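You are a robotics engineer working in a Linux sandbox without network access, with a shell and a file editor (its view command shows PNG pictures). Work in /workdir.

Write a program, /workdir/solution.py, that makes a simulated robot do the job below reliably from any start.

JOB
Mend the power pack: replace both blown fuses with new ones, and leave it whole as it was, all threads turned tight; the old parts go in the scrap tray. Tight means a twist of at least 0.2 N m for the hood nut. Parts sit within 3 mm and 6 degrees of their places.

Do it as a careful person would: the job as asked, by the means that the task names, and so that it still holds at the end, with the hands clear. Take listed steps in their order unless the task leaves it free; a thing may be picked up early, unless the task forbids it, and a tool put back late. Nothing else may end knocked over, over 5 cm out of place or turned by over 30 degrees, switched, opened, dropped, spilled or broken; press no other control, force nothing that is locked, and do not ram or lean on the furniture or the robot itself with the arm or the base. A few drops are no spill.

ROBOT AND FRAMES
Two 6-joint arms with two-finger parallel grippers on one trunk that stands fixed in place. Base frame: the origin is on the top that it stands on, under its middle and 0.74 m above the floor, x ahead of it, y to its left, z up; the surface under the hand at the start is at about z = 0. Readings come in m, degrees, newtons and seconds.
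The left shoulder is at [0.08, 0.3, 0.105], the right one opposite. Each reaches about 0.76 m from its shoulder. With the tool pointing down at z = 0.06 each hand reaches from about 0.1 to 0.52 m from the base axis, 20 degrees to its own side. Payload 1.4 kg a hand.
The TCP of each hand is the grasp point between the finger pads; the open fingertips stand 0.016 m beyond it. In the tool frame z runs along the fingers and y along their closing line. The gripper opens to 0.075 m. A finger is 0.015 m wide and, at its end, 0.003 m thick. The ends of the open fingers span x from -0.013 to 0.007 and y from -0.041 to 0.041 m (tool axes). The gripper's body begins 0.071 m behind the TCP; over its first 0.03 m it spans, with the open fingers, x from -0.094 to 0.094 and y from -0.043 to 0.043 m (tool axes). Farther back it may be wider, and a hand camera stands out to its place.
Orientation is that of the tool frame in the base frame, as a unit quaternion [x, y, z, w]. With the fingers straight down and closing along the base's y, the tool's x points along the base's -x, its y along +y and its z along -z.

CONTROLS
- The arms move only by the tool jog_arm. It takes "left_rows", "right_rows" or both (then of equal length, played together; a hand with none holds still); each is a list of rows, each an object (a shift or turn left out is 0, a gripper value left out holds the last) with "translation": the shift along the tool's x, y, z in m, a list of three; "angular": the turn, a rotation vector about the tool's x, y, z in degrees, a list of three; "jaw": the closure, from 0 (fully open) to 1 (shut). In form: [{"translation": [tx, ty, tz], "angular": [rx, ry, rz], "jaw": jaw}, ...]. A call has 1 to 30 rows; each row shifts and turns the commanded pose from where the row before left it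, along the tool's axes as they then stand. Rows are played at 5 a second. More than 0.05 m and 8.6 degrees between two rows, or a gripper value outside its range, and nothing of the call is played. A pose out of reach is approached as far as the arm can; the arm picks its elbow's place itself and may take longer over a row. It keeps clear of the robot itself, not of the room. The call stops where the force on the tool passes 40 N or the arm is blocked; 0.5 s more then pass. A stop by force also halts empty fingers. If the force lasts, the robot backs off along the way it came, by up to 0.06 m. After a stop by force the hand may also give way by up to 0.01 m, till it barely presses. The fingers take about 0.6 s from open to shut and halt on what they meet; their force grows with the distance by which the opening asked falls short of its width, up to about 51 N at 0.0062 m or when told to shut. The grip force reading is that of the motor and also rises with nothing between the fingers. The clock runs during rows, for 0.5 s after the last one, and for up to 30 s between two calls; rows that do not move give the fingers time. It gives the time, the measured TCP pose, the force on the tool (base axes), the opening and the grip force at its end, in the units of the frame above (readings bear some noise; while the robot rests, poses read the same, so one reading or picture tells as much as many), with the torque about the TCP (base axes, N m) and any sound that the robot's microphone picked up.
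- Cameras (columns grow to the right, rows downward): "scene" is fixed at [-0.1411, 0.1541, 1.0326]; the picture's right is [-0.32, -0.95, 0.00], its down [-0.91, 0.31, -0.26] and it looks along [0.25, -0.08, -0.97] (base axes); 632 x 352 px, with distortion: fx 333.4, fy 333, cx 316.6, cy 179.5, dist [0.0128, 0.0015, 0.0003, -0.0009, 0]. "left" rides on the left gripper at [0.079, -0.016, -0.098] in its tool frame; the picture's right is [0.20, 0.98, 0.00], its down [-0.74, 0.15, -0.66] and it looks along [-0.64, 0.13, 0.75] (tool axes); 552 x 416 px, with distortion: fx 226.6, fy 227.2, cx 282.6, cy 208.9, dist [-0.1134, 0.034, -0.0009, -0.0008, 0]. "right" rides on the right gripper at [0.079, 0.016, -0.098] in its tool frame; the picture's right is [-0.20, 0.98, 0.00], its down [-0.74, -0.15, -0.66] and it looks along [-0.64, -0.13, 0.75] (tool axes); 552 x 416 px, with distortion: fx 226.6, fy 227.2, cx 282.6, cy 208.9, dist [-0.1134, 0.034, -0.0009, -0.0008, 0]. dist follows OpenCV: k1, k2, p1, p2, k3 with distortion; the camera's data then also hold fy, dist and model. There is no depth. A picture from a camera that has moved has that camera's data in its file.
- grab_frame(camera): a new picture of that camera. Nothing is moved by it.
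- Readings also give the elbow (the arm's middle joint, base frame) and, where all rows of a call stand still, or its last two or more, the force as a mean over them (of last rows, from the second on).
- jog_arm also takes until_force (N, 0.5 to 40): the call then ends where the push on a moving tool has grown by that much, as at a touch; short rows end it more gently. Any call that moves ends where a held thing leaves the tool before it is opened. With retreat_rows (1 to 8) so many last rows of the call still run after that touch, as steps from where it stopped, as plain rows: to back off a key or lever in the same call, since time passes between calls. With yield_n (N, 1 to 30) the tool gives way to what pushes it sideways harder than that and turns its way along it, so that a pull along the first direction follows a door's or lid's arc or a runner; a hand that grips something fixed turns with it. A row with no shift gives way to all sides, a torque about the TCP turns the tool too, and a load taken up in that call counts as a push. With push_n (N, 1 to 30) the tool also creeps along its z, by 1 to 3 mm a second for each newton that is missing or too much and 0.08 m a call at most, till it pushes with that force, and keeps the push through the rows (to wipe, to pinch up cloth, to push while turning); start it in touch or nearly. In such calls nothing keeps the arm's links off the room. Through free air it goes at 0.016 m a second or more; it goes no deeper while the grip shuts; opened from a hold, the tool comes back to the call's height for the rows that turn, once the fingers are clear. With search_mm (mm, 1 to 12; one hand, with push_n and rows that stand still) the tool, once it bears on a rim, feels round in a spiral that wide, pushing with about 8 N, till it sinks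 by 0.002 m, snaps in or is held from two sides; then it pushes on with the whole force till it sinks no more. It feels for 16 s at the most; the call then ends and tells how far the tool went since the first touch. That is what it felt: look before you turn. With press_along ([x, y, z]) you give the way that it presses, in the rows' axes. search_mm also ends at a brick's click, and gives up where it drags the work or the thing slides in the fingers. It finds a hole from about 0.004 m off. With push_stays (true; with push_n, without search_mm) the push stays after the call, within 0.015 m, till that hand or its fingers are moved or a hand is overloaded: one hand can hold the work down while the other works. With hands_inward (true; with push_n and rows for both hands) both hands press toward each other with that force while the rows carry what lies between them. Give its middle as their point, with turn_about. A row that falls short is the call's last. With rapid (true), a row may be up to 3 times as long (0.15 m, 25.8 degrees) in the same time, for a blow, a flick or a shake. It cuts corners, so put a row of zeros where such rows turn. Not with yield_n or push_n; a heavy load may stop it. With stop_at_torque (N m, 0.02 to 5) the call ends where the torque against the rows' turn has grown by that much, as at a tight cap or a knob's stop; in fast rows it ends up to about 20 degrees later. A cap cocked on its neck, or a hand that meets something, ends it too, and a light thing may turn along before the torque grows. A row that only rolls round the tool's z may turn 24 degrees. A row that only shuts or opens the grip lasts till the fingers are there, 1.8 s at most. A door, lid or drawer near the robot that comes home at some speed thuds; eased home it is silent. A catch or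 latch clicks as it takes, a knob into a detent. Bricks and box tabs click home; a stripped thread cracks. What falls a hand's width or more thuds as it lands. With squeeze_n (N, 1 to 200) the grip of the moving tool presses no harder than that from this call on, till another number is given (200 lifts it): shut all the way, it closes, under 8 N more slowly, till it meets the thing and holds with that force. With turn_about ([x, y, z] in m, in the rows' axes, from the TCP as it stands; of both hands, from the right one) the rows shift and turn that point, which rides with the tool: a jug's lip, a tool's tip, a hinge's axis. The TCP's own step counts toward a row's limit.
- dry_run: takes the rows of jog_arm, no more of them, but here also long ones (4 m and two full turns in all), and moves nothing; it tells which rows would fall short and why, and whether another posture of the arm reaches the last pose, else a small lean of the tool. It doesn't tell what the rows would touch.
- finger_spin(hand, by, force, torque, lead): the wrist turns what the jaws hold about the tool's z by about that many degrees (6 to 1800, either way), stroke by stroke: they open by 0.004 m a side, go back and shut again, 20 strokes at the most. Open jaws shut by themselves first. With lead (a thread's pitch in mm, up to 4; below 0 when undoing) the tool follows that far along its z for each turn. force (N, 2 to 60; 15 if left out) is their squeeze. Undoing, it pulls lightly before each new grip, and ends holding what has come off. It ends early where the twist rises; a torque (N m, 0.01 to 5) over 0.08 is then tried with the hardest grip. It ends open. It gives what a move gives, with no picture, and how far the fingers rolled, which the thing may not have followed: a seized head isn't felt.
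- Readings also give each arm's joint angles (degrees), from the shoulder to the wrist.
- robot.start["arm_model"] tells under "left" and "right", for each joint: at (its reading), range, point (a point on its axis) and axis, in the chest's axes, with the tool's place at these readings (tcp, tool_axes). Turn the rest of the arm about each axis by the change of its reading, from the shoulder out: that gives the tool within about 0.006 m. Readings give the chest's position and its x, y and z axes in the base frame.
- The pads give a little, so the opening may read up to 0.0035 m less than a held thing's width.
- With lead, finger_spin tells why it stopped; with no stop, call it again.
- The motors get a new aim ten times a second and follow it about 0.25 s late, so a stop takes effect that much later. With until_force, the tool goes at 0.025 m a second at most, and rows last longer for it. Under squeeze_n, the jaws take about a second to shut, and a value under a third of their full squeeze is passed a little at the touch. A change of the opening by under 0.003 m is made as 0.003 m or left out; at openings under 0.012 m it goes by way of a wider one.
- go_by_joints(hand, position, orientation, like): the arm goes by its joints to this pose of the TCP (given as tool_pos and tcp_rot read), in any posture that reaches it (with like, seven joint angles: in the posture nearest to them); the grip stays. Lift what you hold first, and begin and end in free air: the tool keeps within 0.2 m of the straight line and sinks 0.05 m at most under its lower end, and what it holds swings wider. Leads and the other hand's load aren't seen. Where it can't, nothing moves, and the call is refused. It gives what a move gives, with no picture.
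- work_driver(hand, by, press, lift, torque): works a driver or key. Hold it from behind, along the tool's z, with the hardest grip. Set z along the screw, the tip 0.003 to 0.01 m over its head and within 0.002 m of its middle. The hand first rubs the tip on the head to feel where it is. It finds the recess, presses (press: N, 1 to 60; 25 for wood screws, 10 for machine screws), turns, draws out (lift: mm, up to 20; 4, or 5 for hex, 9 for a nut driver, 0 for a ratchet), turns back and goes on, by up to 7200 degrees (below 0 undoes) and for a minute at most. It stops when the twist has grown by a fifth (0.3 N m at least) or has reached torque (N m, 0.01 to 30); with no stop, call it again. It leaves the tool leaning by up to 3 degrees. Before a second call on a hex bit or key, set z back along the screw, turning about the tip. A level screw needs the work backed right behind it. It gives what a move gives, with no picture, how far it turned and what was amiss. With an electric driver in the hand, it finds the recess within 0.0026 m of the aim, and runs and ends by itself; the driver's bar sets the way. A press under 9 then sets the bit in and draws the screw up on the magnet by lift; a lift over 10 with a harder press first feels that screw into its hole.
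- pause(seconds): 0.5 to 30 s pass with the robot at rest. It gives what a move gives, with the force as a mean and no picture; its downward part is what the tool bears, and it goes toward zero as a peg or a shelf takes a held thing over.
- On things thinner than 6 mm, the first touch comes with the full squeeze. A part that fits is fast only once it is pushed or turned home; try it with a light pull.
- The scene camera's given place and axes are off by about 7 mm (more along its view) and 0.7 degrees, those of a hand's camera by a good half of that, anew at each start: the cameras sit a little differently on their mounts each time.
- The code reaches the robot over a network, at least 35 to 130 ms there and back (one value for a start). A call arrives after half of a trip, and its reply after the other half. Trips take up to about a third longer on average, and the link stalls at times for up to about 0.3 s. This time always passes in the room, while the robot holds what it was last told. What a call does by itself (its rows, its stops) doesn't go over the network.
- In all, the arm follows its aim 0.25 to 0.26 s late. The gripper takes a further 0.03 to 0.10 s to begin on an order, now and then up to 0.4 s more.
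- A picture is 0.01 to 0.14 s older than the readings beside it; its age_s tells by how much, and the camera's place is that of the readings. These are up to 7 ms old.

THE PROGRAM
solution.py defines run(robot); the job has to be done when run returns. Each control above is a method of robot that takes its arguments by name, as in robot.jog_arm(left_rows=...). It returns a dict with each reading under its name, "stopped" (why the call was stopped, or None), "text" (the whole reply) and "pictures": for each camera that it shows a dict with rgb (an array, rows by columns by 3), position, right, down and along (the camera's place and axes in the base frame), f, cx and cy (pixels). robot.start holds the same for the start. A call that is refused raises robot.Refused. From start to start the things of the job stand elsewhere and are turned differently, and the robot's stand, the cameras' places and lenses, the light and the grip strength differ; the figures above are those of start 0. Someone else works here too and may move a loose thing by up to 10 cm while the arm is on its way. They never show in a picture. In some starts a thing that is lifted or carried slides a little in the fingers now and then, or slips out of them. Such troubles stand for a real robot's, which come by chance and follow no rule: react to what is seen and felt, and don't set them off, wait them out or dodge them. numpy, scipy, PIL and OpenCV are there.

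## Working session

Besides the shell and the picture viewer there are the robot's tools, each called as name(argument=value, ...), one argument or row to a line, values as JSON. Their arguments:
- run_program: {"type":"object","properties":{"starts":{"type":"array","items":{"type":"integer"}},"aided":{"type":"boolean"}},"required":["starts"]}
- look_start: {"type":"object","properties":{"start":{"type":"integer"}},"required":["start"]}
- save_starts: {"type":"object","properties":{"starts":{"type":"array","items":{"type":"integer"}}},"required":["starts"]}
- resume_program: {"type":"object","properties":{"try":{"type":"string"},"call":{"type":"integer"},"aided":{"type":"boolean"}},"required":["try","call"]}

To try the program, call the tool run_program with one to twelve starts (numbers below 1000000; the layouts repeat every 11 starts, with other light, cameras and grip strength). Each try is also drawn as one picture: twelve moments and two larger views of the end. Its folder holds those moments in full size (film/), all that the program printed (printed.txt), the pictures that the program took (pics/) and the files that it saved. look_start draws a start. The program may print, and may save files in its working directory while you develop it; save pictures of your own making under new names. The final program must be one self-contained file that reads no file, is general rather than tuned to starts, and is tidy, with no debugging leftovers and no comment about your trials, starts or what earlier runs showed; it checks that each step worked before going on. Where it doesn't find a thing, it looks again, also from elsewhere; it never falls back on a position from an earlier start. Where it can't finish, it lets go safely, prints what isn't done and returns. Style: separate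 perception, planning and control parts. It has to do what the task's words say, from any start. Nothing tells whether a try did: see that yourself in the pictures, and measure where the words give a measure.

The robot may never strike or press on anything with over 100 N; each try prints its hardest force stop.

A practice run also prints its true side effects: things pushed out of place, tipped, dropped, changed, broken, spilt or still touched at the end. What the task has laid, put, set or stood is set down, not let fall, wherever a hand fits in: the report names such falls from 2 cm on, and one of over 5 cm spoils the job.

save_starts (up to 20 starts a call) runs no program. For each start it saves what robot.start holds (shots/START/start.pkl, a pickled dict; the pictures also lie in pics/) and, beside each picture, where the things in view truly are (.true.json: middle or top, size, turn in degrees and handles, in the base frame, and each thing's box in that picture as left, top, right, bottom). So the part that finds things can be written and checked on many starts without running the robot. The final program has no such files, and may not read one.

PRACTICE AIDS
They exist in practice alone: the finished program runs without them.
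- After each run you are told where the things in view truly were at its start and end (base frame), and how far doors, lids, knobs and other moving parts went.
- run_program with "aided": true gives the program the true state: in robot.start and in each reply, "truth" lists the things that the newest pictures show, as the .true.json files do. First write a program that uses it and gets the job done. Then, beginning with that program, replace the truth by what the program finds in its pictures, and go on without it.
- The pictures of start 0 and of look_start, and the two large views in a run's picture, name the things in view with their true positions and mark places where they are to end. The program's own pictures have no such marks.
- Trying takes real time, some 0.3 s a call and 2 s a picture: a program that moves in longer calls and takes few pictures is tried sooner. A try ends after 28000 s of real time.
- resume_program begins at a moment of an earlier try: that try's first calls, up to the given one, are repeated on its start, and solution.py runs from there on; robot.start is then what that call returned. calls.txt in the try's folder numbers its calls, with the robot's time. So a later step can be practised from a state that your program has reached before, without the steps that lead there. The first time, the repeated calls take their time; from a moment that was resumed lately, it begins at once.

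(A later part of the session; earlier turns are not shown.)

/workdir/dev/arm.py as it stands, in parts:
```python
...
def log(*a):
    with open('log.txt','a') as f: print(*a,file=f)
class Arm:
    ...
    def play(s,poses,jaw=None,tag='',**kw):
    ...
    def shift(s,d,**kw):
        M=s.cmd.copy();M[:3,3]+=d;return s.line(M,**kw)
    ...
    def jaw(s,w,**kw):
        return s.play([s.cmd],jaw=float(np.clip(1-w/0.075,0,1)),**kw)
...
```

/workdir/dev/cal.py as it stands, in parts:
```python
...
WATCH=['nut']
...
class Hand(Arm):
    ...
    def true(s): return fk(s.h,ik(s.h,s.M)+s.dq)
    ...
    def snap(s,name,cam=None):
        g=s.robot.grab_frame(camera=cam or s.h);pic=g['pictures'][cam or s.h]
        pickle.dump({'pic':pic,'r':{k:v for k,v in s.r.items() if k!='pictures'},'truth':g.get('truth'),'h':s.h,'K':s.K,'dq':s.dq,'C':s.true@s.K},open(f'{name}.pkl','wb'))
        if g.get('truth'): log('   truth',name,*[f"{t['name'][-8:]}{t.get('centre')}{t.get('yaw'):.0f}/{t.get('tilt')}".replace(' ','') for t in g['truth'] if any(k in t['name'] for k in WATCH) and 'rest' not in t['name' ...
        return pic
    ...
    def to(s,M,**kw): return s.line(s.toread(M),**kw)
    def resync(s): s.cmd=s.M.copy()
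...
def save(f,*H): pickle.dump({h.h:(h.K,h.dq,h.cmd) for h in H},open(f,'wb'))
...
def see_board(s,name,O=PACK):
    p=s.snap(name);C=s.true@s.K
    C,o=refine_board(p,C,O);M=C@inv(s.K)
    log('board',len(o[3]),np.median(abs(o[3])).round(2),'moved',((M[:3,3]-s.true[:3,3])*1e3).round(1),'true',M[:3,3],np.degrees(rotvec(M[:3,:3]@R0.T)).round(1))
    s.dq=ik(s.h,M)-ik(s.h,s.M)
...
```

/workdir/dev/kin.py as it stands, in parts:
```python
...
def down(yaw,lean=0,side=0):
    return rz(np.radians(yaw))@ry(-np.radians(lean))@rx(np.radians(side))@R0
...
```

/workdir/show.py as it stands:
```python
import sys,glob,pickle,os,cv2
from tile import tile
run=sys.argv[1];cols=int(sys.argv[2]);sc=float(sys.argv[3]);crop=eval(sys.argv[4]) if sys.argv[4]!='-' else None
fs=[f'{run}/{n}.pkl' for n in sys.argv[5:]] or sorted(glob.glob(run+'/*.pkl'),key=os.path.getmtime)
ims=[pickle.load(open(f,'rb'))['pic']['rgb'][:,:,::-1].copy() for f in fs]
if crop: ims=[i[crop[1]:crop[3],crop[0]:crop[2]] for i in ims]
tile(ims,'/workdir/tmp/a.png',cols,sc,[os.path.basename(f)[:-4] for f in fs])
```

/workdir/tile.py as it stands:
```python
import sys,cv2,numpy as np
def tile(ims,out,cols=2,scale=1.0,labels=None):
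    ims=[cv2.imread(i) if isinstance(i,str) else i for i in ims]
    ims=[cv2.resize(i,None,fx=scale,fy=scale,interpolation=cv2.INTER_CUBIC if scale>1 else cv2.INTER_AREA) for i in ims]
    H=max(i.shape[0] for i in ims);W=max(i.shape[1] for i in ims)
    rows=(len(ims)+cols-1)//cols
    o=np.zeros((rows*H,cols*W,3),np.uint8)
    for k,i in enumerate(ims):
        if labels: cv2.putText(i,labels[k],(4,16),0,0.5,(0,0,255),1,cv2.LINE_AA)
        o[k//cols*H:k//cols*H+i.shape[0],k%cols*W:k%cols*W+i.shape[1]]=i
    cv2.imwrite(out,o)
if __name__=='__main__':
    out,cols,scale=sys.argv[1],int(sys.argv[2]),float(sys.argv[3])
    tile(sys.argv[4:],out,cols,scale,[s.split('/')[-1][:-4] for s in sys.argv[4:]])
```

View /workdir/tmp/a.png

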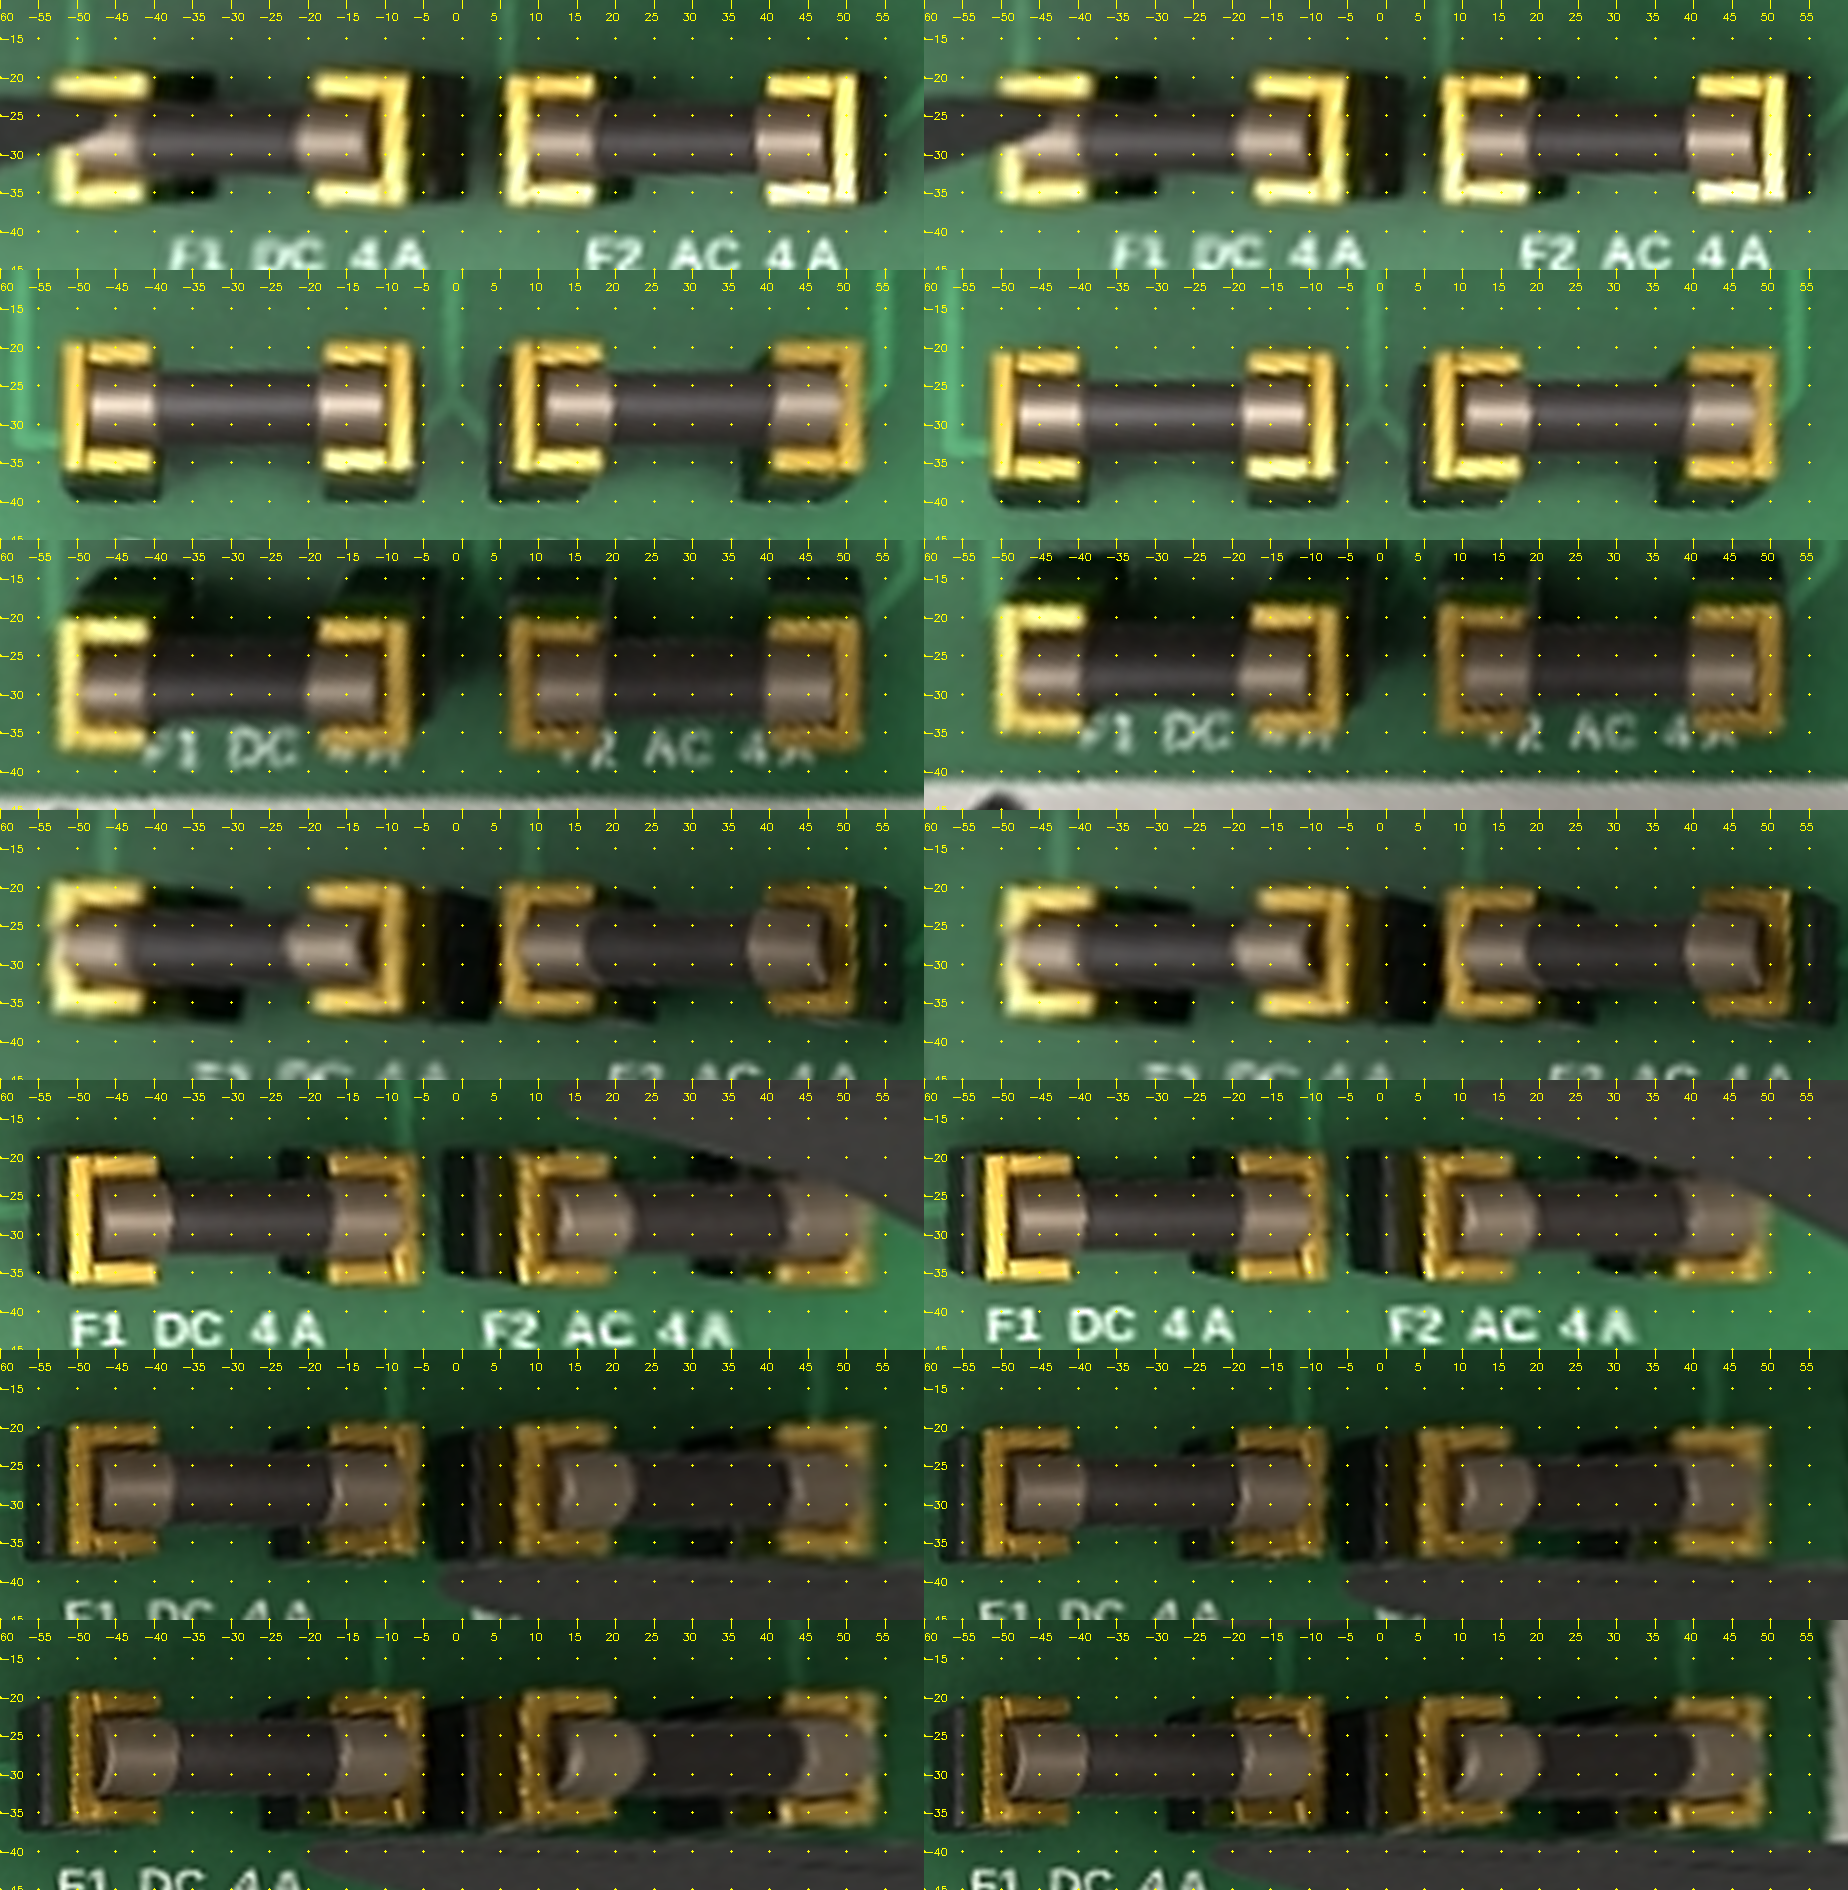

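```bash
cd /workdir; cat > solution.py <<'EOF'
import sys; sys.path.insert(0,'/workdir/dev')
from cal import *
import cal
cal.WATCH[:]=['chassis','blown']
def run(robot):
    L=Hand(robot,'left','/workdir/runs/013_start6/s5.p');L.resync()
    c=np.array([0.107,-0.029,0.073])
    L.see_board('a0')
    L.to(T(down(-90),c+[0,0,0.014]),jaw=1-0.02/0.075);L.see_board('a1')
    L.to(T(down(-90),c),step=0.004);L.see_board('a2')
    L.jaw(0,squeeze_n=40);L.see_board('a3')
    for k in range(8):
        L.shift([0,0,0.004],tag='pull');L.snap(f'p{k}')
        if L.true[2,3]>0.088: break
    L.see_board('b0')
    L.to(T(down(-90),c+[0,0,0.009]),step=0.004);L.see_board('b1')
    for k in range(9):
        L.shift([0,0,-0.003],tag='push');L.snap(f'q{k}')
    L.to(T(down(-90),c));L.see_board('c0')
    L.jaw(0.02);L.shift([0,0,0.02]);L.see_board('c1')
    save('s6.p',L)
EOF
```

```text
(no output)
```

resume_program(
  try="013_start6",
  call=242,
  aided=true,
)

```text
start 6: the program ran to its end; ended at 391 s after 45 calls; force stops 0; side effects: none; picture: runs/014_start6/film.png
truly, at the start (base frame, m): power pack hood middle [0.135, -0.06, 0.082], turned -90.0 degrees; new fuse middle [0.0, 0.2, 0.005], turned 114.0 degrees; new fuse middle [0.1, 0.066, 0.005], turned 141.0 degrees; hood nut middle [0.135, 0.012, 0.097], turned -90.0 degrees; scrap tray top [0.19, 0.155, 0.004], turned -90.0 degrees; scrap tray middle [0.19, 0.155, 0.011], turned -90.0 degrees; power pack leaflet middle [0.454, -0.019, 0.133], turned -76.0 degrees; nail brush middle [0.46, 0.62, 0.137], turned -10.0 degrees; power pack chassis middle [0.135, -0.06, 0.051], turned -90.0 degrees; fuse rest middle [0.065, 0.145, 0.011], turned -90.0 degrees; cross screwdriver middle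 [0.62, 0.64, 0.135], turned -70.0 degrees
truly, at the end (base frame, m): power pack hood middle [0.203, -0.327, 0.036], turned -90.0 degrees; orange relay middle [0.169, -0.09, 0.067], turned -90.0 degrees; new fuse middle [0.0, 0.2, 0.005], turned 114.0 degrees; new fuse middle [0.1, 0.066, 0.005], turned 141.0 degrees; hood nut middle [0.258, 0.044, 0.007], turned -5.0 degrees; hood nut middle [0.255, -0.169, 0.007], turned -135.0 degrees; blown fuse middle [0.107, -0.031, 0.062], turned -90.0 degrees; blown fuse middle [0.107, -0.089, 0.061], turned -90.0 degrees; scrap tray top [0.19, 0.155, 0.004], turned -90.0 degrees; power pack chassis middle [0.135, -0.06, 0.051], turned -90.0 degrees; fuse rest middle [0.065, 0.145, 0.011], turned -90.0 degrees; scrap tray middle [0.19, 0.155, 0.011], turned -90.0 degrees; power pack leaflet middle [0.454, -0.019, 0.133], turned -76.0 degrees
```

```bash
cd /workdir; cat runs/014_start6/log.txt | sed 's/ownfuse\[0.107,-0.089,0.061\]-90\/0//' | cut -c1-250; python3 show.py runs/014_start6 4 2 "(150,60,380,280)" a1 a2 a3 p1 p2 b0 b1 q1 q3 q8 c0 c1; tail -1 runs/014_start6/calls.txt
```

```text
   truth a0 ownfuse[0.107,-0.031,0.061]-90/0  chassis[0.135,-0.06,0.051]-90/0
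board 89 0.08 moved [ 0.8 -0.2 -1.7] true [ 0.1079 -0.0328  0.0978] [ -0.2   0.3 -90.4]
[369.6]  l p [ 0.1152 -0.0254  0.091 ] cmd-p [-0.5 -1.2  1.5] [-0.6  0.1 -0.4] q [ 81.9  23.8  83.7  73.8  90.  -11. ] F [-0.1 -2.7 -0.1] T [0.02, -0.02, -0.03] w 0.0202 0.0  
   truth a1 ownfuse[0.107,-0.031,0.061]-90/0  chassis[0.135,-0.06,0.051]-90/0
board 81 0.06 moved [ 0.4  0.1 -0.5] true [ 0.1079 -0.0277  0.085 ] [  0.8   0.1 -89.6]
[371.0]  l p [ 0.1143 -0.0256  0.0795] cmd-p [ 0.  -1.4 -0.5] [-0.3  0.3 -0.4] q [ 81.9  23.7  86.3  70.9  89.8 -11. ] F [-0.2 -1.2  1.5] T [0.04, -0.01, 0.0] w 0.0202 0.0  
   truth a2 ownfuse[0.107,-0.031,0.061]-90/0  chassis[0.135,-0.06,0.051]-90/0
board 71 0.07 moved [0.4 0.  0.3] true [ 0.1073 -0.0276  0.0738] [  0.4   0.1 -89.6]
[372.8]  l p [ 0.1138 -0.0252  0.0785] cmd-p [ 0.5 -1.8  0.5] [-0.4  0.2 -0.3] q [ 81.9  23.7  86.6  70.7  89.6 -11.1] F [0.2 2.  0.5] T [0.02, -0.01, -0.04] w 0.0088 36.4  
   truth a3 ownfuse[0.107,-0.031,0.061]-90/0  chassis[0.135,-0.06,0.051]-90/0
board 75 0.06 moved [ 0.2 -0.5 -0.1] true [ 0.107  -0.0277  0.0727] [  0.3   0.  -89.6]
[373.8] pull l p [ 0.1137 -0.0256  0.0791] cmd-p [ 0.6 -1.4  3.9] [-0.4  0.  -0.3] q [ 81.9  23.8  86.3  70.9  89.6 -11.1] F [ 0.  -3.9 -0.4] T [0.08, 0.0, -0.03] w 0.0088 36.3  
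   truth p0 ownfuse[0.107,-0.031,0.061]-90/0  chassis[0.135,-0.06,0.051]-90/0
[374.7] pull l p [ 0.1153 -0.0252  0.0793] cmd-p [-1.  -1.8  7.7] [-0.9 -0.3 -0.6] q [ 81.5  24.3  85.7  71.6  89.4 -11.3] F [ 0.6 -2.1 -1.9] T [0.01, -0.01, 0.04] w 0.0088 36.6  
   truth p1 ownfuse[0.107,-0.031,0.062]-90/1  chassis[0.135,-0.06,0.051]-90/0
[375.6] pull l p [ 0.114  -0.0248  0.0798] cmd-p [ 0.3 -2.2 11.2] [-1.2 -0.3 -0.3] q [ 81.7  24.5  85.4  72.   89.4 -11.3] F [ 0.1  1.3 -5.5] T [0.0, 0.03, -0.01] w 0.0088 36.3  
   truth p2 ownfuse[0.107,-0.031,0.062]-90/1  chassis[0.135,-0.06,0.051]-90/0
[376.9] pull l p [ 0.114  -0.0249  0.082 ] cmd-p [ 0.3 -2.1 13. ] [-1.3 -0.2 -0.3] q [ 81.7  24.5  84.8  72.6  89.4 -11.3] F [ 0.5  0.9 -4.5] T [-0.07, 0.02, 0.01] w 0.0088 36.0  
   truth p3 ownfuse[0.107,-0.031,0.064]-90/1  chassis[0.135,-0.06,0.051]-90/0
[377.8] pull l p [ 0.1145 -0.0266  0.0925] cmd-p [-0.2 -0.4  6.5] [-0.8 -0.2 -0.3] q [ 81.7  24.2  82.7  74.5  89.4 -11.3] F [ 1.1 -0.8  0.1] T [-0.05, 0.0, 0.0] w 0.0088 37.0  ['heard: pop']
   truth p4 ownfuse[0.107,-0.033,0.075]-90/1  chassis[0.135,-0.06,0.051]-90/0
[378.6] pull l p [ 0.114  -0.0253  0.0976] cmd-p [ 0.3 -1.7  5.4] [-1.1 -0.2 -0.2] q [ 81.8  24.2  81.7  75.9  89.4 -11.3] F [-0.1  2.4 -2.2] T [-0.02, -0.02, -0.03] w 0.0088 36.7  
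   truth p5 ownfuse[0.107,-0.032,0.08]-90/1  chassis[0.135,-0.06,0.051]-90/0
   truth b0 ownfuse[0.107,-0.032,0.08]-90/1  chassis[0.135,-0.06,0.051]-90/0
board 82 0.07 moved [-0.1 -0.1 -0.4] true [ 0.1071 -0.0283  0.0914] [  0.6   0.9 -89.7]
[380.2]  l p [ 0.1142 -0.0252  0.0886] cmd-p [-0.3 -1.  -0.4] [-0.3 -0.2 -0.4] q [ 81.7  23.5  84.6  72.9  89.4 -11.3] F [ 0.2 -1.6 -0.3] T [0.03, -0.01, 0.01] w 0.0088 36.6  
   truth b1 ownfuse[0.107,-0.031,0.071]-90/0  chassis[0.135,-0.06,0.051]-90/0
board 79 0.07 moved [-0.4  0.8  0.3] true [ 0.1069 -0.0273  0.0827] [  0.2   0.2 -89.7]
[381.1] push l p [ 0.1141 -0.025   0.0859] cmd-p [-0.2 -1.2 -0.7] [-0.1 -0.2 -0.4] q [ 81.7  23.5  85.2  72.3  89.4 -11.3] F [ 0.3 -0.5 -0.1] T [0.02, 0.02, 0.01] w 0.0088 36.5  
   truth q0 ownfuse[0.107,-0.031,0.069]-90/0  chassis[0.135,-0.06,0.051]-90/0
[381.9] push l p [ 0.1151 -0.0249  0.0834] cmd-p [-1.2 -1.3 -1.2] [ 0.2 -0.1 -0.4] q [ 81.6  23.3  86.   71.4  89.4 -11.3] F [ 0.8 -4.6  2.2] T [0.04, -0.05, -0.01] w 0.0088 36.5  
   truth q1 ownfuse[0.107,-0.031,0.066]-90/0  chassis[0.135,-0.06,0.051]-90/0
[383.3] push l p [ 0.114  -0.0251  0.0827] cmd-p [-0.1 -1.1 -3.5] [ 0.1  0.  -0.3] q [ 81.8  23.3  86.2  71.1  89.5 -11.3] F [ 0.3 -0.6  1.4] T [-0.02, -0.01, -0.04] w 0.0088 36.2  
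   truth q2 ownfuse[0.107,-0.031,0.066]-90/0  chassis[0.135,-0.06,0.051]-90/0
[384.2] push l p [ 0.1138 -0.0251  0.0825] cmd-p [ 0.1 -1.1 -6.3] [ 0.3 -0.1 -0.3] q [ 81.9  23.   86.5  70.8  89.5 -11.3] F [ 1.  -2.9  3.1] T [0.04, 0.01, -0.02] w 0.0088 36.2  
   truth q3 ownfuse[0.107,-0.031,0.066]-90/0  chassis[0.135,-0.06,0.051]-90/0
[385.0] push l p [ 0.1139 -0.0251  0.0818] cmd-p [ 0.  -1.1 -8.6] [ 0.7  0.1 -0.3] q [ 81.8  22.8  87.   70.4  89.5 -11.3] F [ 1.  -3.6  7.1] T [0.01, 0.06, -0.03] w 0.0088 36.4  
   truth q4 ownfuse[0.107,-0.031,0.065]-90/1  chassis[0.135,-0.06,0.051]-90/0
[385.9] push l p [ 0.1137 -0.0252  0.0809] cmd-p [  0.2  -1.  -10.7] [ 0.8  0.  -0.3] q [ 81.9  22.7  87.3  70.   89.5 -11.2] F [ 0.6 -1.8  5.9] T [0.02, 0.04, -0.06] w 0.0088 36.7  
   truth q5 ownfuse[0.107,-0.031,0.064]-90/1  chassis[0.135,-0.06,0.051]-90/0
[386.7] push l p [ 0.1135 -0.0252  0.0798] cmd-p [  0.4  -1.  -12.6] [ 0.9  0.2 -0.3] q [ 81.9  22.6  87.7  69.6  89.6 -11.2] F [ 0.5 -1.3  5.1] T [0.0, 0.02, -0.06] w 0.0088 36.8  
   truth q6 ownfuse[0.107,-0.031,0.063]-90/1  chassis[0.135,-0.06,0.051]-90/0
[387.6] push l p [ 0.1136 -0.0253  0.0776] cmd-p [  0.3  -0.9 -13.4] [ 0.9  0.2 -0.3] q [ 81.9  22.6  88.2  69.   89.6 -11.2] F [ 0.6 -0.9  6.8] T [-0.03, 0.05, 0.01] w 0.0088 36.8  ['heard: snap']
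   truth q7 ownfuse[0.107,-0.031,0.061]-90/1  chassis[0.135,-0.06,0.051]-90/0
[388.4] push l p [ 0.1137 -0.0253  0.0775] cmd-p [  0.2  -0.9 -16.3] [ 0.9  0.2 -0.3] q [ 81.9  22.6  88.2  69.   89.6 -11.2] F [ 0.5 -1.8  9.4] T [0.05, 0.08, -0.06] w 0.0088 36.4  
   truth q8 ownfuse[0.107,-0.031,0.061]-90/1  chassis[0.135,-0.06,0.051]-90/0
[389.2]  l p [ 0.1136 -0.0239  0.0788] cmd-p [ 0.8 -3.3  0.1] [ 0.4  0.3 -0.2] q [ 81.9  22.9  87.5  70.   89.6 -11.3] F [-0.7  5.  -3. ] T [-0.04, 0.01, -0.06] w 0.0088 36.1  
   truth c0 ownfuse[0.107,-0.031,0.062]-90/1  chassis[0.135,-0.06,0.051]-90/0
board 75 0.06 moved [ 0.7 -1.4 -0.1] true [ 0.1069 -0.0271  0.0728] [ -0.2  -0.7 -89.8]
[390.3]  l p [ 0.1138 -0.0239  0.0789] cmd-p [ 0.6 -3.3 -0. ] [-0.   0.1 -0.2] q [ 81.8  23.3  87.   70.5  89.5 -11.3] F [-1.1  2.6 -1.3] T [-0.09, -0.04, -0.01] w 0.0198 0.0  
[391.2]  l p [ 0.1146 -0.025   0.1001] cmd-p [-0.2 -2.2 -1.2] [-0.   0.1 -0.2] q [ 81.7  23.2  82.4  75.3  89.5 -11.3] F [ 0.8 -3.2  1.3] T [0.02, 0.01, -0.06] w 0.0198 0.0  
   truth c1 ownfuse[0.107,-0.031,0.062]-90/1  chassis[0.135,-0.06,0.051]-90/0
board 84 0.07 moved [-1.1  1.2 -0.4] true [ 0.1069 -0.0275  0.0936] [  0.2   0.  -89.8]
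287 391.3 s grab_frame
```

View /workdir/tmp/a.png

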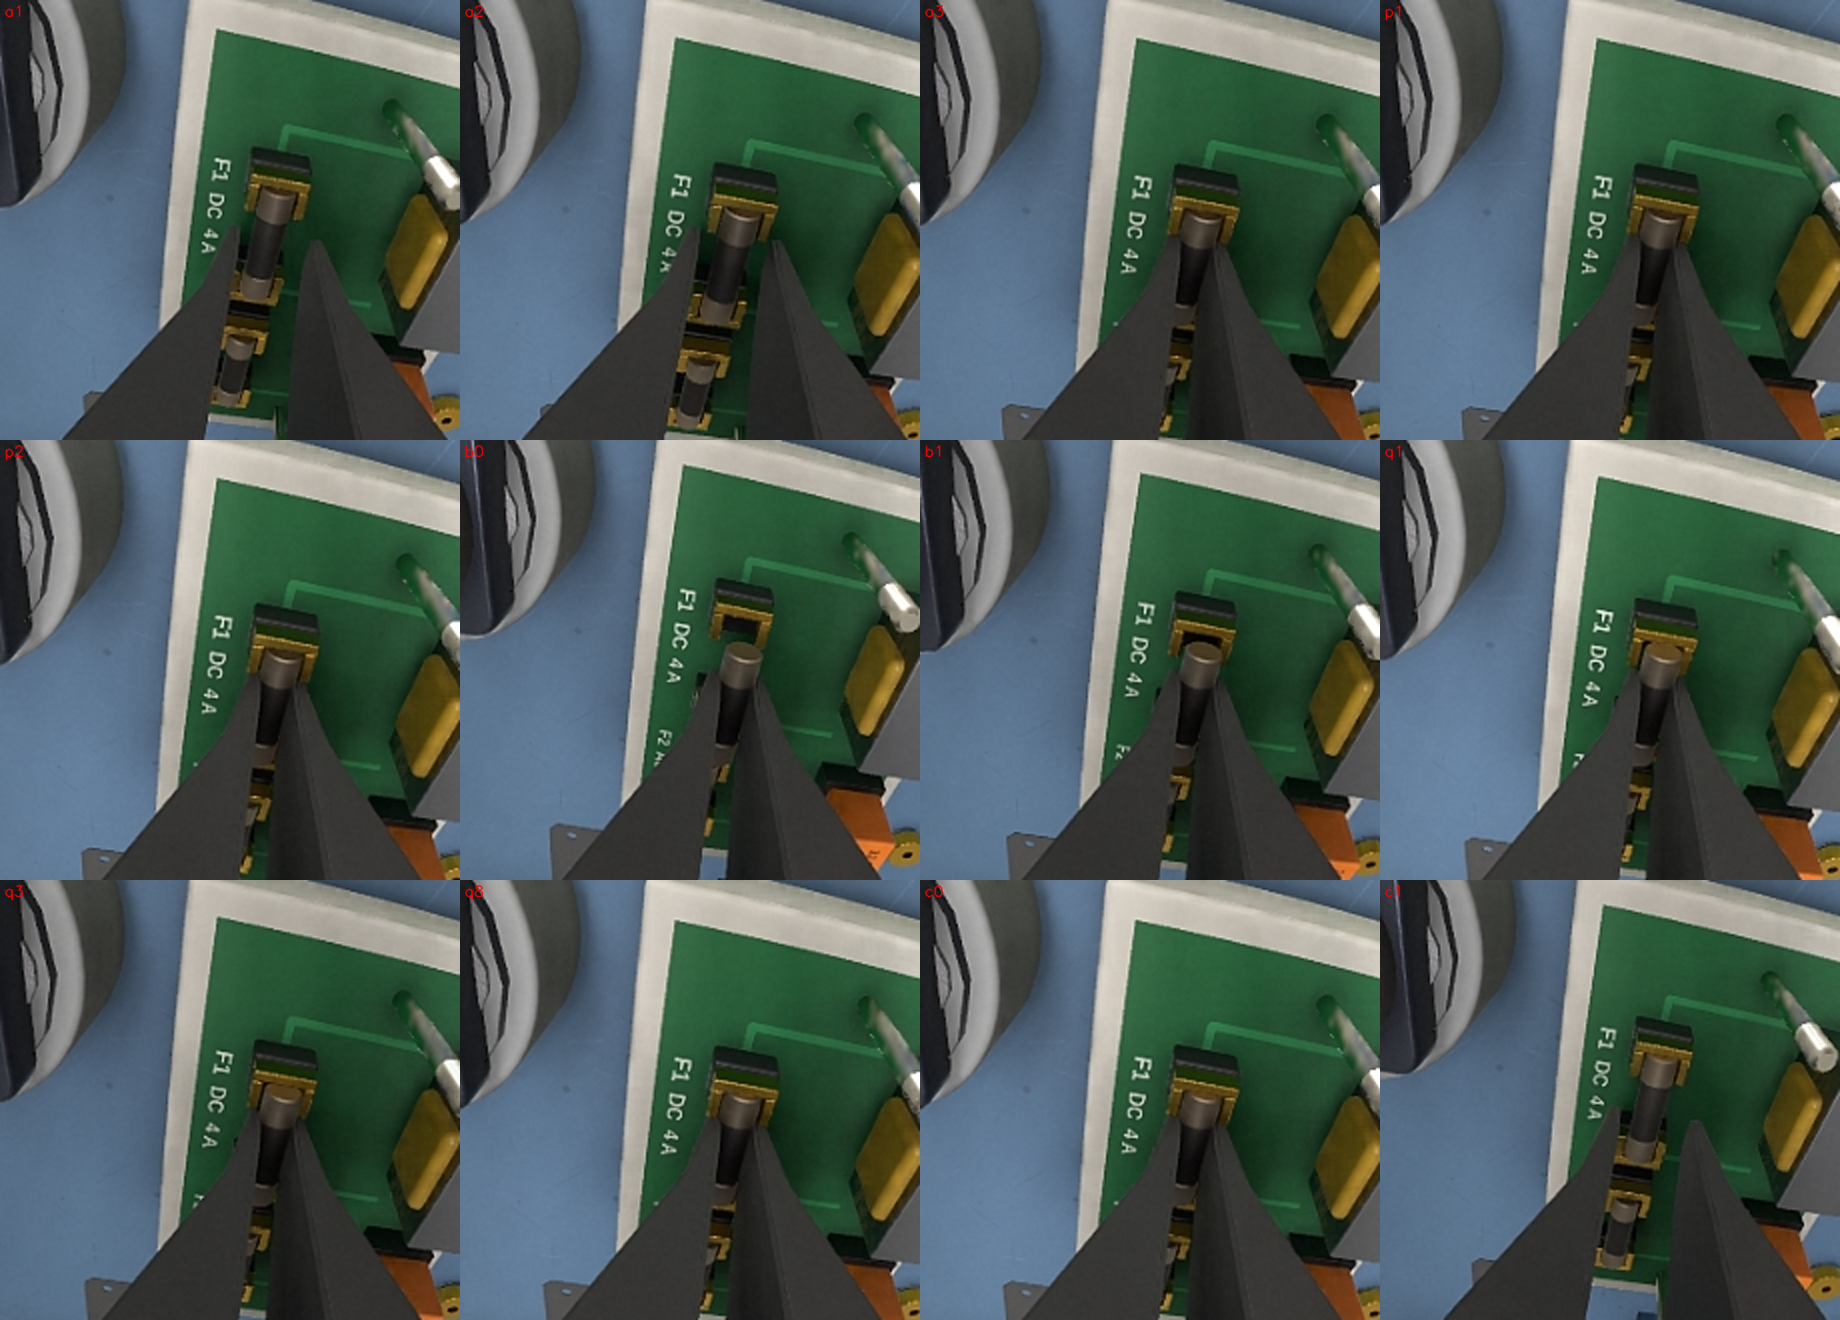

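```bash
cd /workdir; cat > solution.py <<'EOF'
import sys; sys.path.insert(0,'/workdir/dev')
from cal import *
import cal
cal.WATCH[:]=['blown']
def run(robot):
    L=Hand(robot,'left','/workdir/runs/014_start6/s6.p');L.resync()
    c=np.array([0.107,-0.029,0.073])
    L.to(T(down(-90),c),step=0.005);L.see_board('a2')
    L.jaw(0,squeeze_n=40);L.see_board('a3');c=L.true[:3,3]
    for k,(dx,dy,da) in enumerate([(0,1.2,0),(0,-1.5,0),(0,2.5,0),(2.5,0,0),(0,0,5)]):
        log('-----',dx,dy,da)
        L.to(T(down(-90),c+[0,0,0.025]),step=0.005);L.resync()
        log(list(L.r.keys()),L.r.get('heard'))
        M=T(down(-90+da),c+[dx/1e3,dy/1e3,0.016])
        L.to(M,step=0.005);L.see_board(f'b{k}')
        M[2,3]-=0.008;L.to(M,step=0.004);L.see_board(f'c{k}')
        L.shift([0,0,-0.028],step=0.004,tag='push');L.snap(f'd{k}')
        if 'snap' not in L.r['text']:
            A=L.cmd.copy()
            P=[]
            for y in (0.002,0.004,0.006,0.003,0,-0.003,-0.006,-0.003,0):
                B=A.copy();B[1,3]+=y;P.append(B)
            L.play(P,tag='wiggle');L.snap(f'e{k}')
        L.shift([0,0,0.02])
    save('s6.p',L)
EOF
```

```text
(no output)
```

resume_program(
  try="014_start6",
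  call=287,
  aided=true,
)

```text
start 6: the program ran to its end; ended at 441 s after 54 calls; force stops 0; side effects: pp blown0 is still touched; picture: runs/015_start6/film.png
truly, at the start (base frame, m): power pack hood middle [0.135, -0.06, 0.082], turned -90.0 degrees; new fuse middle [0.0, 0.2, 0.005], turned 114.0 degrees; new fuse middle [0.1, 0.066, 0.005], turned 141.0 degrees; hood nut middle [0.135, 0.012, 0.097], turned -90.0 degrees; scrap tray top [0.19, 0.155, 0.004], turned -90.0 degrees; scrap tray middle [0.19, 0.155, 0.011], turned -90.0 degrees; power pack leaflet middle [0.454, -0.019, 0.133], turned -76.0 degrees; nail brush middle [0.46, 0.62, 0.137], turned -10.0 degrees; power pack chassis middle [0.135, -0.06, 0.051], turned -90.0 degrees; fuse rest middle [0.065, 0.145, 0.011], turned -90.0 degrees; cross screwdriver middle [0.62, 0.64, 0.135], turned -70.0 degrees
truly, at the end (base frame, m): power pack hood middle [0.203, -0.327, 0.036], turned -90.0 degrees; orange relay middle [0.169, -0.09, 0.067], turned -90.0 degrees; new fuse middle [0.0, 0.2, 0.005], turned 114.0 degrees; new fuse middle [0.1, 0.066, 0.005], turned 141.0 degrees; hood nut middle [0.258, 0.044, 0.007], turned -5.0 degrees; hood nut middle [0.255, -0.169, 0.007], turned -135.0 degrees; blown fuse middle [0.106, -0.031, 0.066], turned -85.0 degrees; blown fuse middle [0.107, -0.089, 0.061], turned -90.0 degrees; scrap tray top [0.19, 0.155, 0.004], turned -90.0 degrees; power pack chassis middle [0.135, -0.06, 0.051], turned -90.0 degrees; fuse rest middle [0.065, 0.145, 0.011], turned -90.0 degrees; scrap tray middle [0.19, 0.155, 0.011], turned -90.0 degrees; power pack leaflet middle [0.454, -0.019, 0.133], turned -76.0 degrees
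```

```bash
cd /workdir; cat runs/015_start6/log.txt | sed 's/ownfuse\[0.107,-0.089,0.061\]-90\/0//' | cut -c1-420 | sed 's/ q \[[^]]*\]//; s/ T \[[^]]*\]//' | grep -v "^\['" ; grep "^\['" runs/015_start6/log.txt | head -2
```

```text
[392.9]  l p [ 0.1149 -0.0276  0.0818] cmd-p [-0.1  0.6 -2.4] [ 0.   0.2 -0.2] F [-0.5 -1.2  0.1] w 0.0198 0.0  
   truth a2 ownfuse[0.107,-0.031,0.062]-90/1 
board 74 0.08 moved [ 0.1 -0.1  0.5] true [ 0.1072 -0.0297  0.0759] [  0.   -0.1 -89.8]
[394.2]  l p [ 0.1151 -0.0273  0.0797] cmd-p [-0.3  0.3 -0.3] [ 0.1  0.2 -0.2] F [-0.4 -0.2 -0.5] w 0.0088 36.3  
   truth a3 ownfuse[0.107,-0.031,0.062]-90/1 
board 76 0.07 moved [-0.3 -0.4  0.3] true [ 0.1071 -0.0297  0.074 ] [ -0.2  -0.1 -89.8]
----- 0 1.2 0
[396.0]  l p [ 0.115  -0.0272  0.1003] cmd-p [0.  0.4 4.4] [-0.3  0.1 -0.1] F [-0.2  0.8 -1.3] w 0.0088 36.7  ['heard: pop']
[396.8]  l p [ 0.1155 -0.0261  0.099 ] cmd-p [-0.5  0.3 -3.3] [-0.  -0.2 -0.2] F [-0.5 -4.2  1.1] w 0.0088 36.3  
   truth b0 ownfuse[0.107,-0.03,0.081]-90/0 
board 85 0.07 moved [-0.3  0.4 -0.2] true [ 0.1072 -0.0286  0.0931] [ -0.    0.1 -89.8]
[397.9]  l p [ 0.1148 -0.0267  0.0918] cmd-p [ 0.6  0.4 -3.8] [ 0.1  0.  -0.2] F [ 1.2  1.4 -0.4] w 0.0088 36.0  
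   truth c0 ownfuse[0.108,-0.03,0.074]-90/0 
board 81 0.07 moved [ 0.8  0.  -0. ] true [ 0.1073 -0.029   0.0858] [  0.1  -0.3 -89.8]
[400.0] push l p [ 0.1146 -0.0266  0.0821] cmd-p [  0.8   0.3 -22.1] [ 1.4  0.2 -0.2] F [ 0.  -3.5 11.9] w 0.0088 36.6  
   truth d0 ownfuse[0.107,-0.03,0.066]-90/7 
[402.4] wiggle l p [ 0.114  -0.0267  0.0811] cmd-p [  1.4   0.4 -21.1] [ 1.9  0.2 -0.1] F [ 0.4 -1.9 10.9] w 0.0088 36.4  
   truth e0 ownfuse[0.107,-0.03,0.065]-90/9 
[403.3]  l p [ 0.1143 -0.0266  0.0887] cmd-p [ 1.1  0.3 -8.7] [ 1.5  0.1 -0.1] F [-1.   4.2 -0.7] w 0.0088 36.4  
----- 0 -1.5 0
[405.0]  l p [ 0.1141 -0.0254  0.1088] cmd-p [ 0.5 -1.8 -3.8] [ 0.3  0.1 -0.2] F [ 0.3  0.9 -1. ] w 0.0088 36.3  
[406.2]  l p [ 0.1146 -0.0298  0.0977] cmd-p [ 0.   0.9 -1.7] [-0.   0.1 -0.2] F [ 0.1 -0.6  0.7] w 0.0088 37.0  
   truth b1 ownfuse[0.107,-0.033,0.081]-90/11 
board 85 0.08 moved [ 0.2 -0.1 -0. ] true [ 0.1072 -0.0323  0.0917] [ -0.   -0.1 -89.8]
[407.3]  l p [ 0.1143 -0.0299  0.0892] cmd-p [ 0.2  0.9 -1.2] [ 0.2  0.  -0.2] F [0.3 0.2 1.2] w 0.0088 36.6  
   truth c1 ownfuse[0.107,-0.033,0.073]-90/11 
board 82 0.06 moved [0.2 0.1 0.1] true [ 0.1071 -0.0321  0.0833] [  0.1  -0.3 -89.8]
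[409.4] push l p [ 0.1139 -0.0287  0.0798] cmd-p [  0.6  -0.3 -19.8] [ 1.   0.1 -0.2] F [ 0.9 -2.  10.3] w 0.0088 36.9  
   truth d1 ownfuse[0.107,-0.032,0.064]-90/10 
[411.9] wiggle l p [ 0.1147 -0.0286  0.0797] cmd-p [ -0.2  -0.4 -19.7] [ 1.3  0.2 -0.2] F [-0.5 -1.6 10.6] w 0.0088 36.5  
   truth e1 ownfuse[0.107,-0.032,0.064]-90/9 
[412.7]  l p [ 0.1139 -0.028   0.0816] cmd-p [ 0.6 -1.  -1.6] [ 0.6  0.  -0.1] F [-1.1  5.6 -1.9] w 0.0088 36.1  
----- 0 2.5 0
[414.3]  l p [ 0.1148 -0.0286  0.1029] cmd-p [-0.6  1.4  2. ] [-0.1 -0.  -0.1] F [0.2 0.  0.8] w 0.0088 36.4  
[415.2]  l p [ 0.114  -0.0253  0.0973] cmd-p [ 0.2  0.4 -1.4] [-0.3  0.   0. ] F [ 0.6 -2.5  0.3] w 0.0088 36.7  
   truth b2 ownfuse[0.106,-0.028,0.08]-90/11 
board 82 0.06 moved [-0.9  0.2 -0.3] true [ 0.106  -0.0274  0.0911] [  0.1   0.3 -89.9]
[416.3]  l p [ 0.1152 -0.0251  0.0902] cmd-p [-0.1 -0.2 -2. ] [-0.1 -0.2  0.2] F [ 0.5 -3.   1.6] w 0.0088 36.3  
   truth c2 ownfuse[0.107,-0.028,0.073]-90/11 
board 80 0.08 moved [-0.3 -0.4  0.4] true [ 0.1069 -0.0274  0.0844] [ -0.2   0.3 -90.3]
[418.4] push l p [ 0.1144 -0.0256  0.08  ] cmd-p [  0.7   0.3 -19.8] [1.1 0.1 0.2] F [ 0.3 -3.5 11.6] w 0.0088 36.8  
   truth d2 ownfuse[0.107,-0.028,0.065]-90/12 
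[420.9] wiggle l p [ 0.1148 -0.0256  0.0802] cmd-p [  0.3   0.3 -20. ] [1.7 0.1 0.3] F [-0.2 -4.2 11.5] w 0.0088 36.2  
   truth e2 ownfuse[0.107,-0.029,0.065]-90/13 
[421.7]  l p [ 0.1147 -0.0245  0.0833] cmd-p [ 0.4 -0.8 -3.1] [ 0.6 -0.   0.3] F [-0.9  5.  -3.4] w 0.0088 36.7  
----- 2.5 0 0
[423.3]  l p [ 0.1153 -0.0262  0.106 ] cmd-p [ 0.1 -0.8 -1.2] [ 0.2 -0.3  0.5] F [-0.6  0.5 -0.4] w 0.0088 36.3  
[424.4]  l p [ 0.1173 -0.027   0.0979] cmd-p [ 0.6 -0.2 -2.1] [-0.  -0.2 -0. ] F [0.5 0.1 0. ] w 0.0088 36.6  
   truth b3 ownfuse[0.109,-0.031,0.082]-90/14 
board 86 0.1 moved [0.  0.  0.1] true [ 0.109  -0.0296  0.0923] [  0.    0.2 -90. ]
[425.7]  l p [ 0.1177 -0.0279  0.0896] cmd-p [ 0.2  0.5 -1.9] [-0.3 -0.1  0. ] F [ 0.7 -1.8  1.8] w 0.0088 36.5  
   truth c3 ownfuse[0.109,-0.031,0.073]-90/14 
board 82 0.07 moved [-0.2  0.1 -0.6] true [ 0.1092 -0.0302  0.0834] [  0.2  -0.  -89.9]
[427.8] push l p [ 0.1156 -0.0276  0.0804] cmd-p [  2.3   0.2 -20.7] [ 1.1 -0.2  0. ] F [-0.5 -2.6 11.6] w 0.0088 37.0  
   truth d3 ownfuse[0.107,-0.031,0.065]-90/13 
[430.3] wiggle l p [ 0.1154 -0.0275  0.0803] cmd-p [  2.5   0.1 -20.6] [ 1.6 -0.2 -0.2] F [ 0.  -1.  10.3] w 0.0088 36.4  
   truth e3 ownfuse[0.107,-0.031,0.065]-90/12 
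[431.1]  l p [ 0.1156 -0.0264  0.0826] cmd-p [ 2.3 -1.  -2.9] [ 1.  -0.3 -0.2] F [-1.6  3.9 -0.9] w 0.0088 36.5  
----- 0 0 5
[432.9]  l p [ 0.1145 -0.0272  0.1061] cmd-p [ 1.1  0.1 -0.9] [-0.1 -0.2 -0.2] F [ 0.1  1.7 -1.2] w 0.0088 36.0  
[433.9]  l p [ 0.1154 -0.0271  0.0979] cmd-p [ 0.2  0.  -1.6] [ 0.1  0.3 -0.1] F [-0.5 -0.4  0. ] w 0.0088 36.9  
   truth b4 ownfuse[0.108,-0.032,0.081]-85/14 
board 89 0.07 moved [-0.1 -0.5  0.1] true [ 0.1069 -0.0303  0.0917] [  0.2  -0.3 -85.1]
[435.1]  l p [ 0.1162 -0.0265  0.0888] cmd-p [-0.5 -0.3 -0.6] [ 0.1  0.3 -0. ] F [ 0.2 -2.2  1.2] w 0.0088 36.4  
   truth c4 ownfuse[0.108,-0.03,0.072]-85/14 
board 85 0.08 moved [ 0.2  0.3 -0. ] true [ 0.1079 -0.0292  0.0826] [  0.2  -0.3 -84.9]
[437.2] push l p [ 0.1142 -0.0275  0.0795] cmd-p [  1.5   0.7 -19.3] [ 1.3 -0.1  0.1] F [-0.8 -2.6 12. ] w 0.0088 36.4  
   truth d4 ownfuse[0.106,-0.031,0.064]-85/11 
[439.7] wiggle l p [ 0.1142 -0.0274  0.0797] cmd-p [  1.5   0.6 -19.5] [ 1.8 -0.   0.3] F [-1.5 -0.7  9.6] w 0.0088 36.5  
   truth e4 ownfuse[0.106,-0.031,0.065]-85/12 
[440.6]  l p [ 0.1142 -0.0267  0.0819] cmd-p [ 1.5 -0.1 -1.7] [ 0.5 -0.3  0.1] F [-2.1  3.4 -1.3] w 0.0088 36.6  
['stopped', 'text', 't', 'left_tool_pos', 'left_tcp_rot', 'left_force', 'left_ft_torque', 'left_grip_width', 'left_grasp_force', 'left_joint angles', 'left_elbow', 'right_tool_pos', 'right_tcp_rot', 'right_force', 'right_ft_torque', 'right_grip_width', 'right_grasp_force', 'right_joint angles', 'right_elbow', "left joints allow a turn about the tool's z of", 'chest position', 'chest axes', 'heard', 'truth', 'pictures'] pop
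['stopped', 'text', 't', 'left_tool_pos', 'left_tcp_rot', 'left_force', 'left_ft_torque', 'left_grip_width', 'left_grasp_force', 'left_joint angles', 'left_elbow', 'right_tool_pos', 'right_tcp_rot', 'right_force', 'right_ft_torque', 'right_grip_width', 'right_grasp_force', 'right_joint angles', 'right_elbow', "left joints allow a turn about the tool's z of", 'chest position', 'chest axes', 'truth', 'pictures'] None
```

```bash
cd /workdir; cat > solution.py <<'EOF'
import sys; sys.path.insert(0,'/workdir/dev')
from cal import *
import cal
cal.WATCH[:]=['blown']
def run(robot):
    L=Hand(robot,'left','/workdir/runs/014_start6/s6.p');L.resync()
    seat=np.array([0.107,-0.031,0.0615])
    for k,(dx,dy,dz) in enumerate([(0,0,0),(0,1.5,0),(0,-2,0),(1.5,-1.5,1),(-1.5,1.5,-1)]):
        log('-----',dx,dy,dz)
        L.resync()
        L.to(T(down(-90),[0.107,-0.029,0.0725]),step=0.005,jaw=1-0.02/0.075);L.see_board('a2')
        L.jaw(0,squeeze_n=200);L.see_board('a3')
        G=inv(T(down(-90),seat))@L.true
        L.shift([0,0,0.028],step=0.005);L.resync()
        s=seat+np.array([dx,dy,dz])/1e3
        F=lambda y,z,l:T(down(-90,l),s+[0,y/1e3,z/1e3])@G
        L.to(F(-2.5,14,9),step=0.005);L.see_board(f'b{k}')
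        L.to(F(-2.5,5,9),step=0.003);L.snap(f'c{k}')
        L.to(F(6,4,9),step=0.003);L.snap(f'd{k}')
        L.to(F(5,1,0),step=0.003,ang=3);L.snap(f'e{k}')
        L.to(F(2,-22,0),step=0.004,tag='push');L.snap(f'f{k}')
        L.to(F(0,-2,0));L.jaw(0.02)
        L.shift([0,0,0.015]);L.snap(f'g{k}')
    save('s6.p',L)
EOF
```

```text
(no output)
```

resume_program(
  try="014_start6",
  call=287,
  aided=true,
)

```text
start 6: the program ran to its end; ended at 463 s after 95 calls; force stops 0; side effects: none; picture: runs/016_start6/film.png
truly, at the start (base frame, m): power pack hood middle [0.135, -0.06, 0.082], turned -90.0 degrees; new fuse middle [0.0, 0.2, 0.005], turned 114.0 degrees; new fuse middle [0.1, 0.066, 0.005], turned 141.0 degrees; hood nut middle [0.135, 0.012, 0.097], turned -90.0 degrees; scrap tray top [0.19, 0.155, 0.004], turned -90.0 degrees; scrap tray middle [0.19, 0.155, 0.011], turned -90.0 degrees; power pack leaflet middle [0.454, -0.019, 0.133], turned -76.0 degrees; nail brush middle [0.46, 0.62, 0.137], turned -10.0 degrees; power pack chassis middle [0.135, -0.06, 0.051], turned -90.0 degrees; fuse rest middle [0.065, 0.145, 0.011], turned -90.0 degrees; cross screwdriver middle [0.62, 0.64, 0.135], turned -70.0 degrees
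truly, at the end (base frame, m): power pack hood middle [0.203, -0.327, 0.036], turned -90.0 degrees; orange relay middle [0.169, -0.09, 0.067], turned -90.0 degrees; new fuse middle [0.0, 0.2, 0.005], turned 114.0 degrees; new fuse middle [0.1, 0.066, 0.005], turned 141.0 degrees; hood nut middle [0.258, 0.044, 0.007], turned -5.0 degrees; hood nut middle [0.255, -0.169, 0.007], turned -135.0 degrees; blown fuse middle [0.107, -0.03, 0.067], turned -89.0 degrees; blown fuse middle [0.107, -0.089, 0.061], turned -90.0 degrees; scrap tray top [0.19, 0.155, 0.004], turned -90.0 degrees; power pack chassis middle [0.135, -0.06, 0.051], turned -90.0 degrees; fuse rest middle [0.065, 0.145, 0.011], turned -90.0 degrees; scrap tray middle [0.19, 0.155, 0.011], turned -90.0 degrees; power pack leaflet middle [0.454, -0.019, 0.133], turned -76.0 degrees
```

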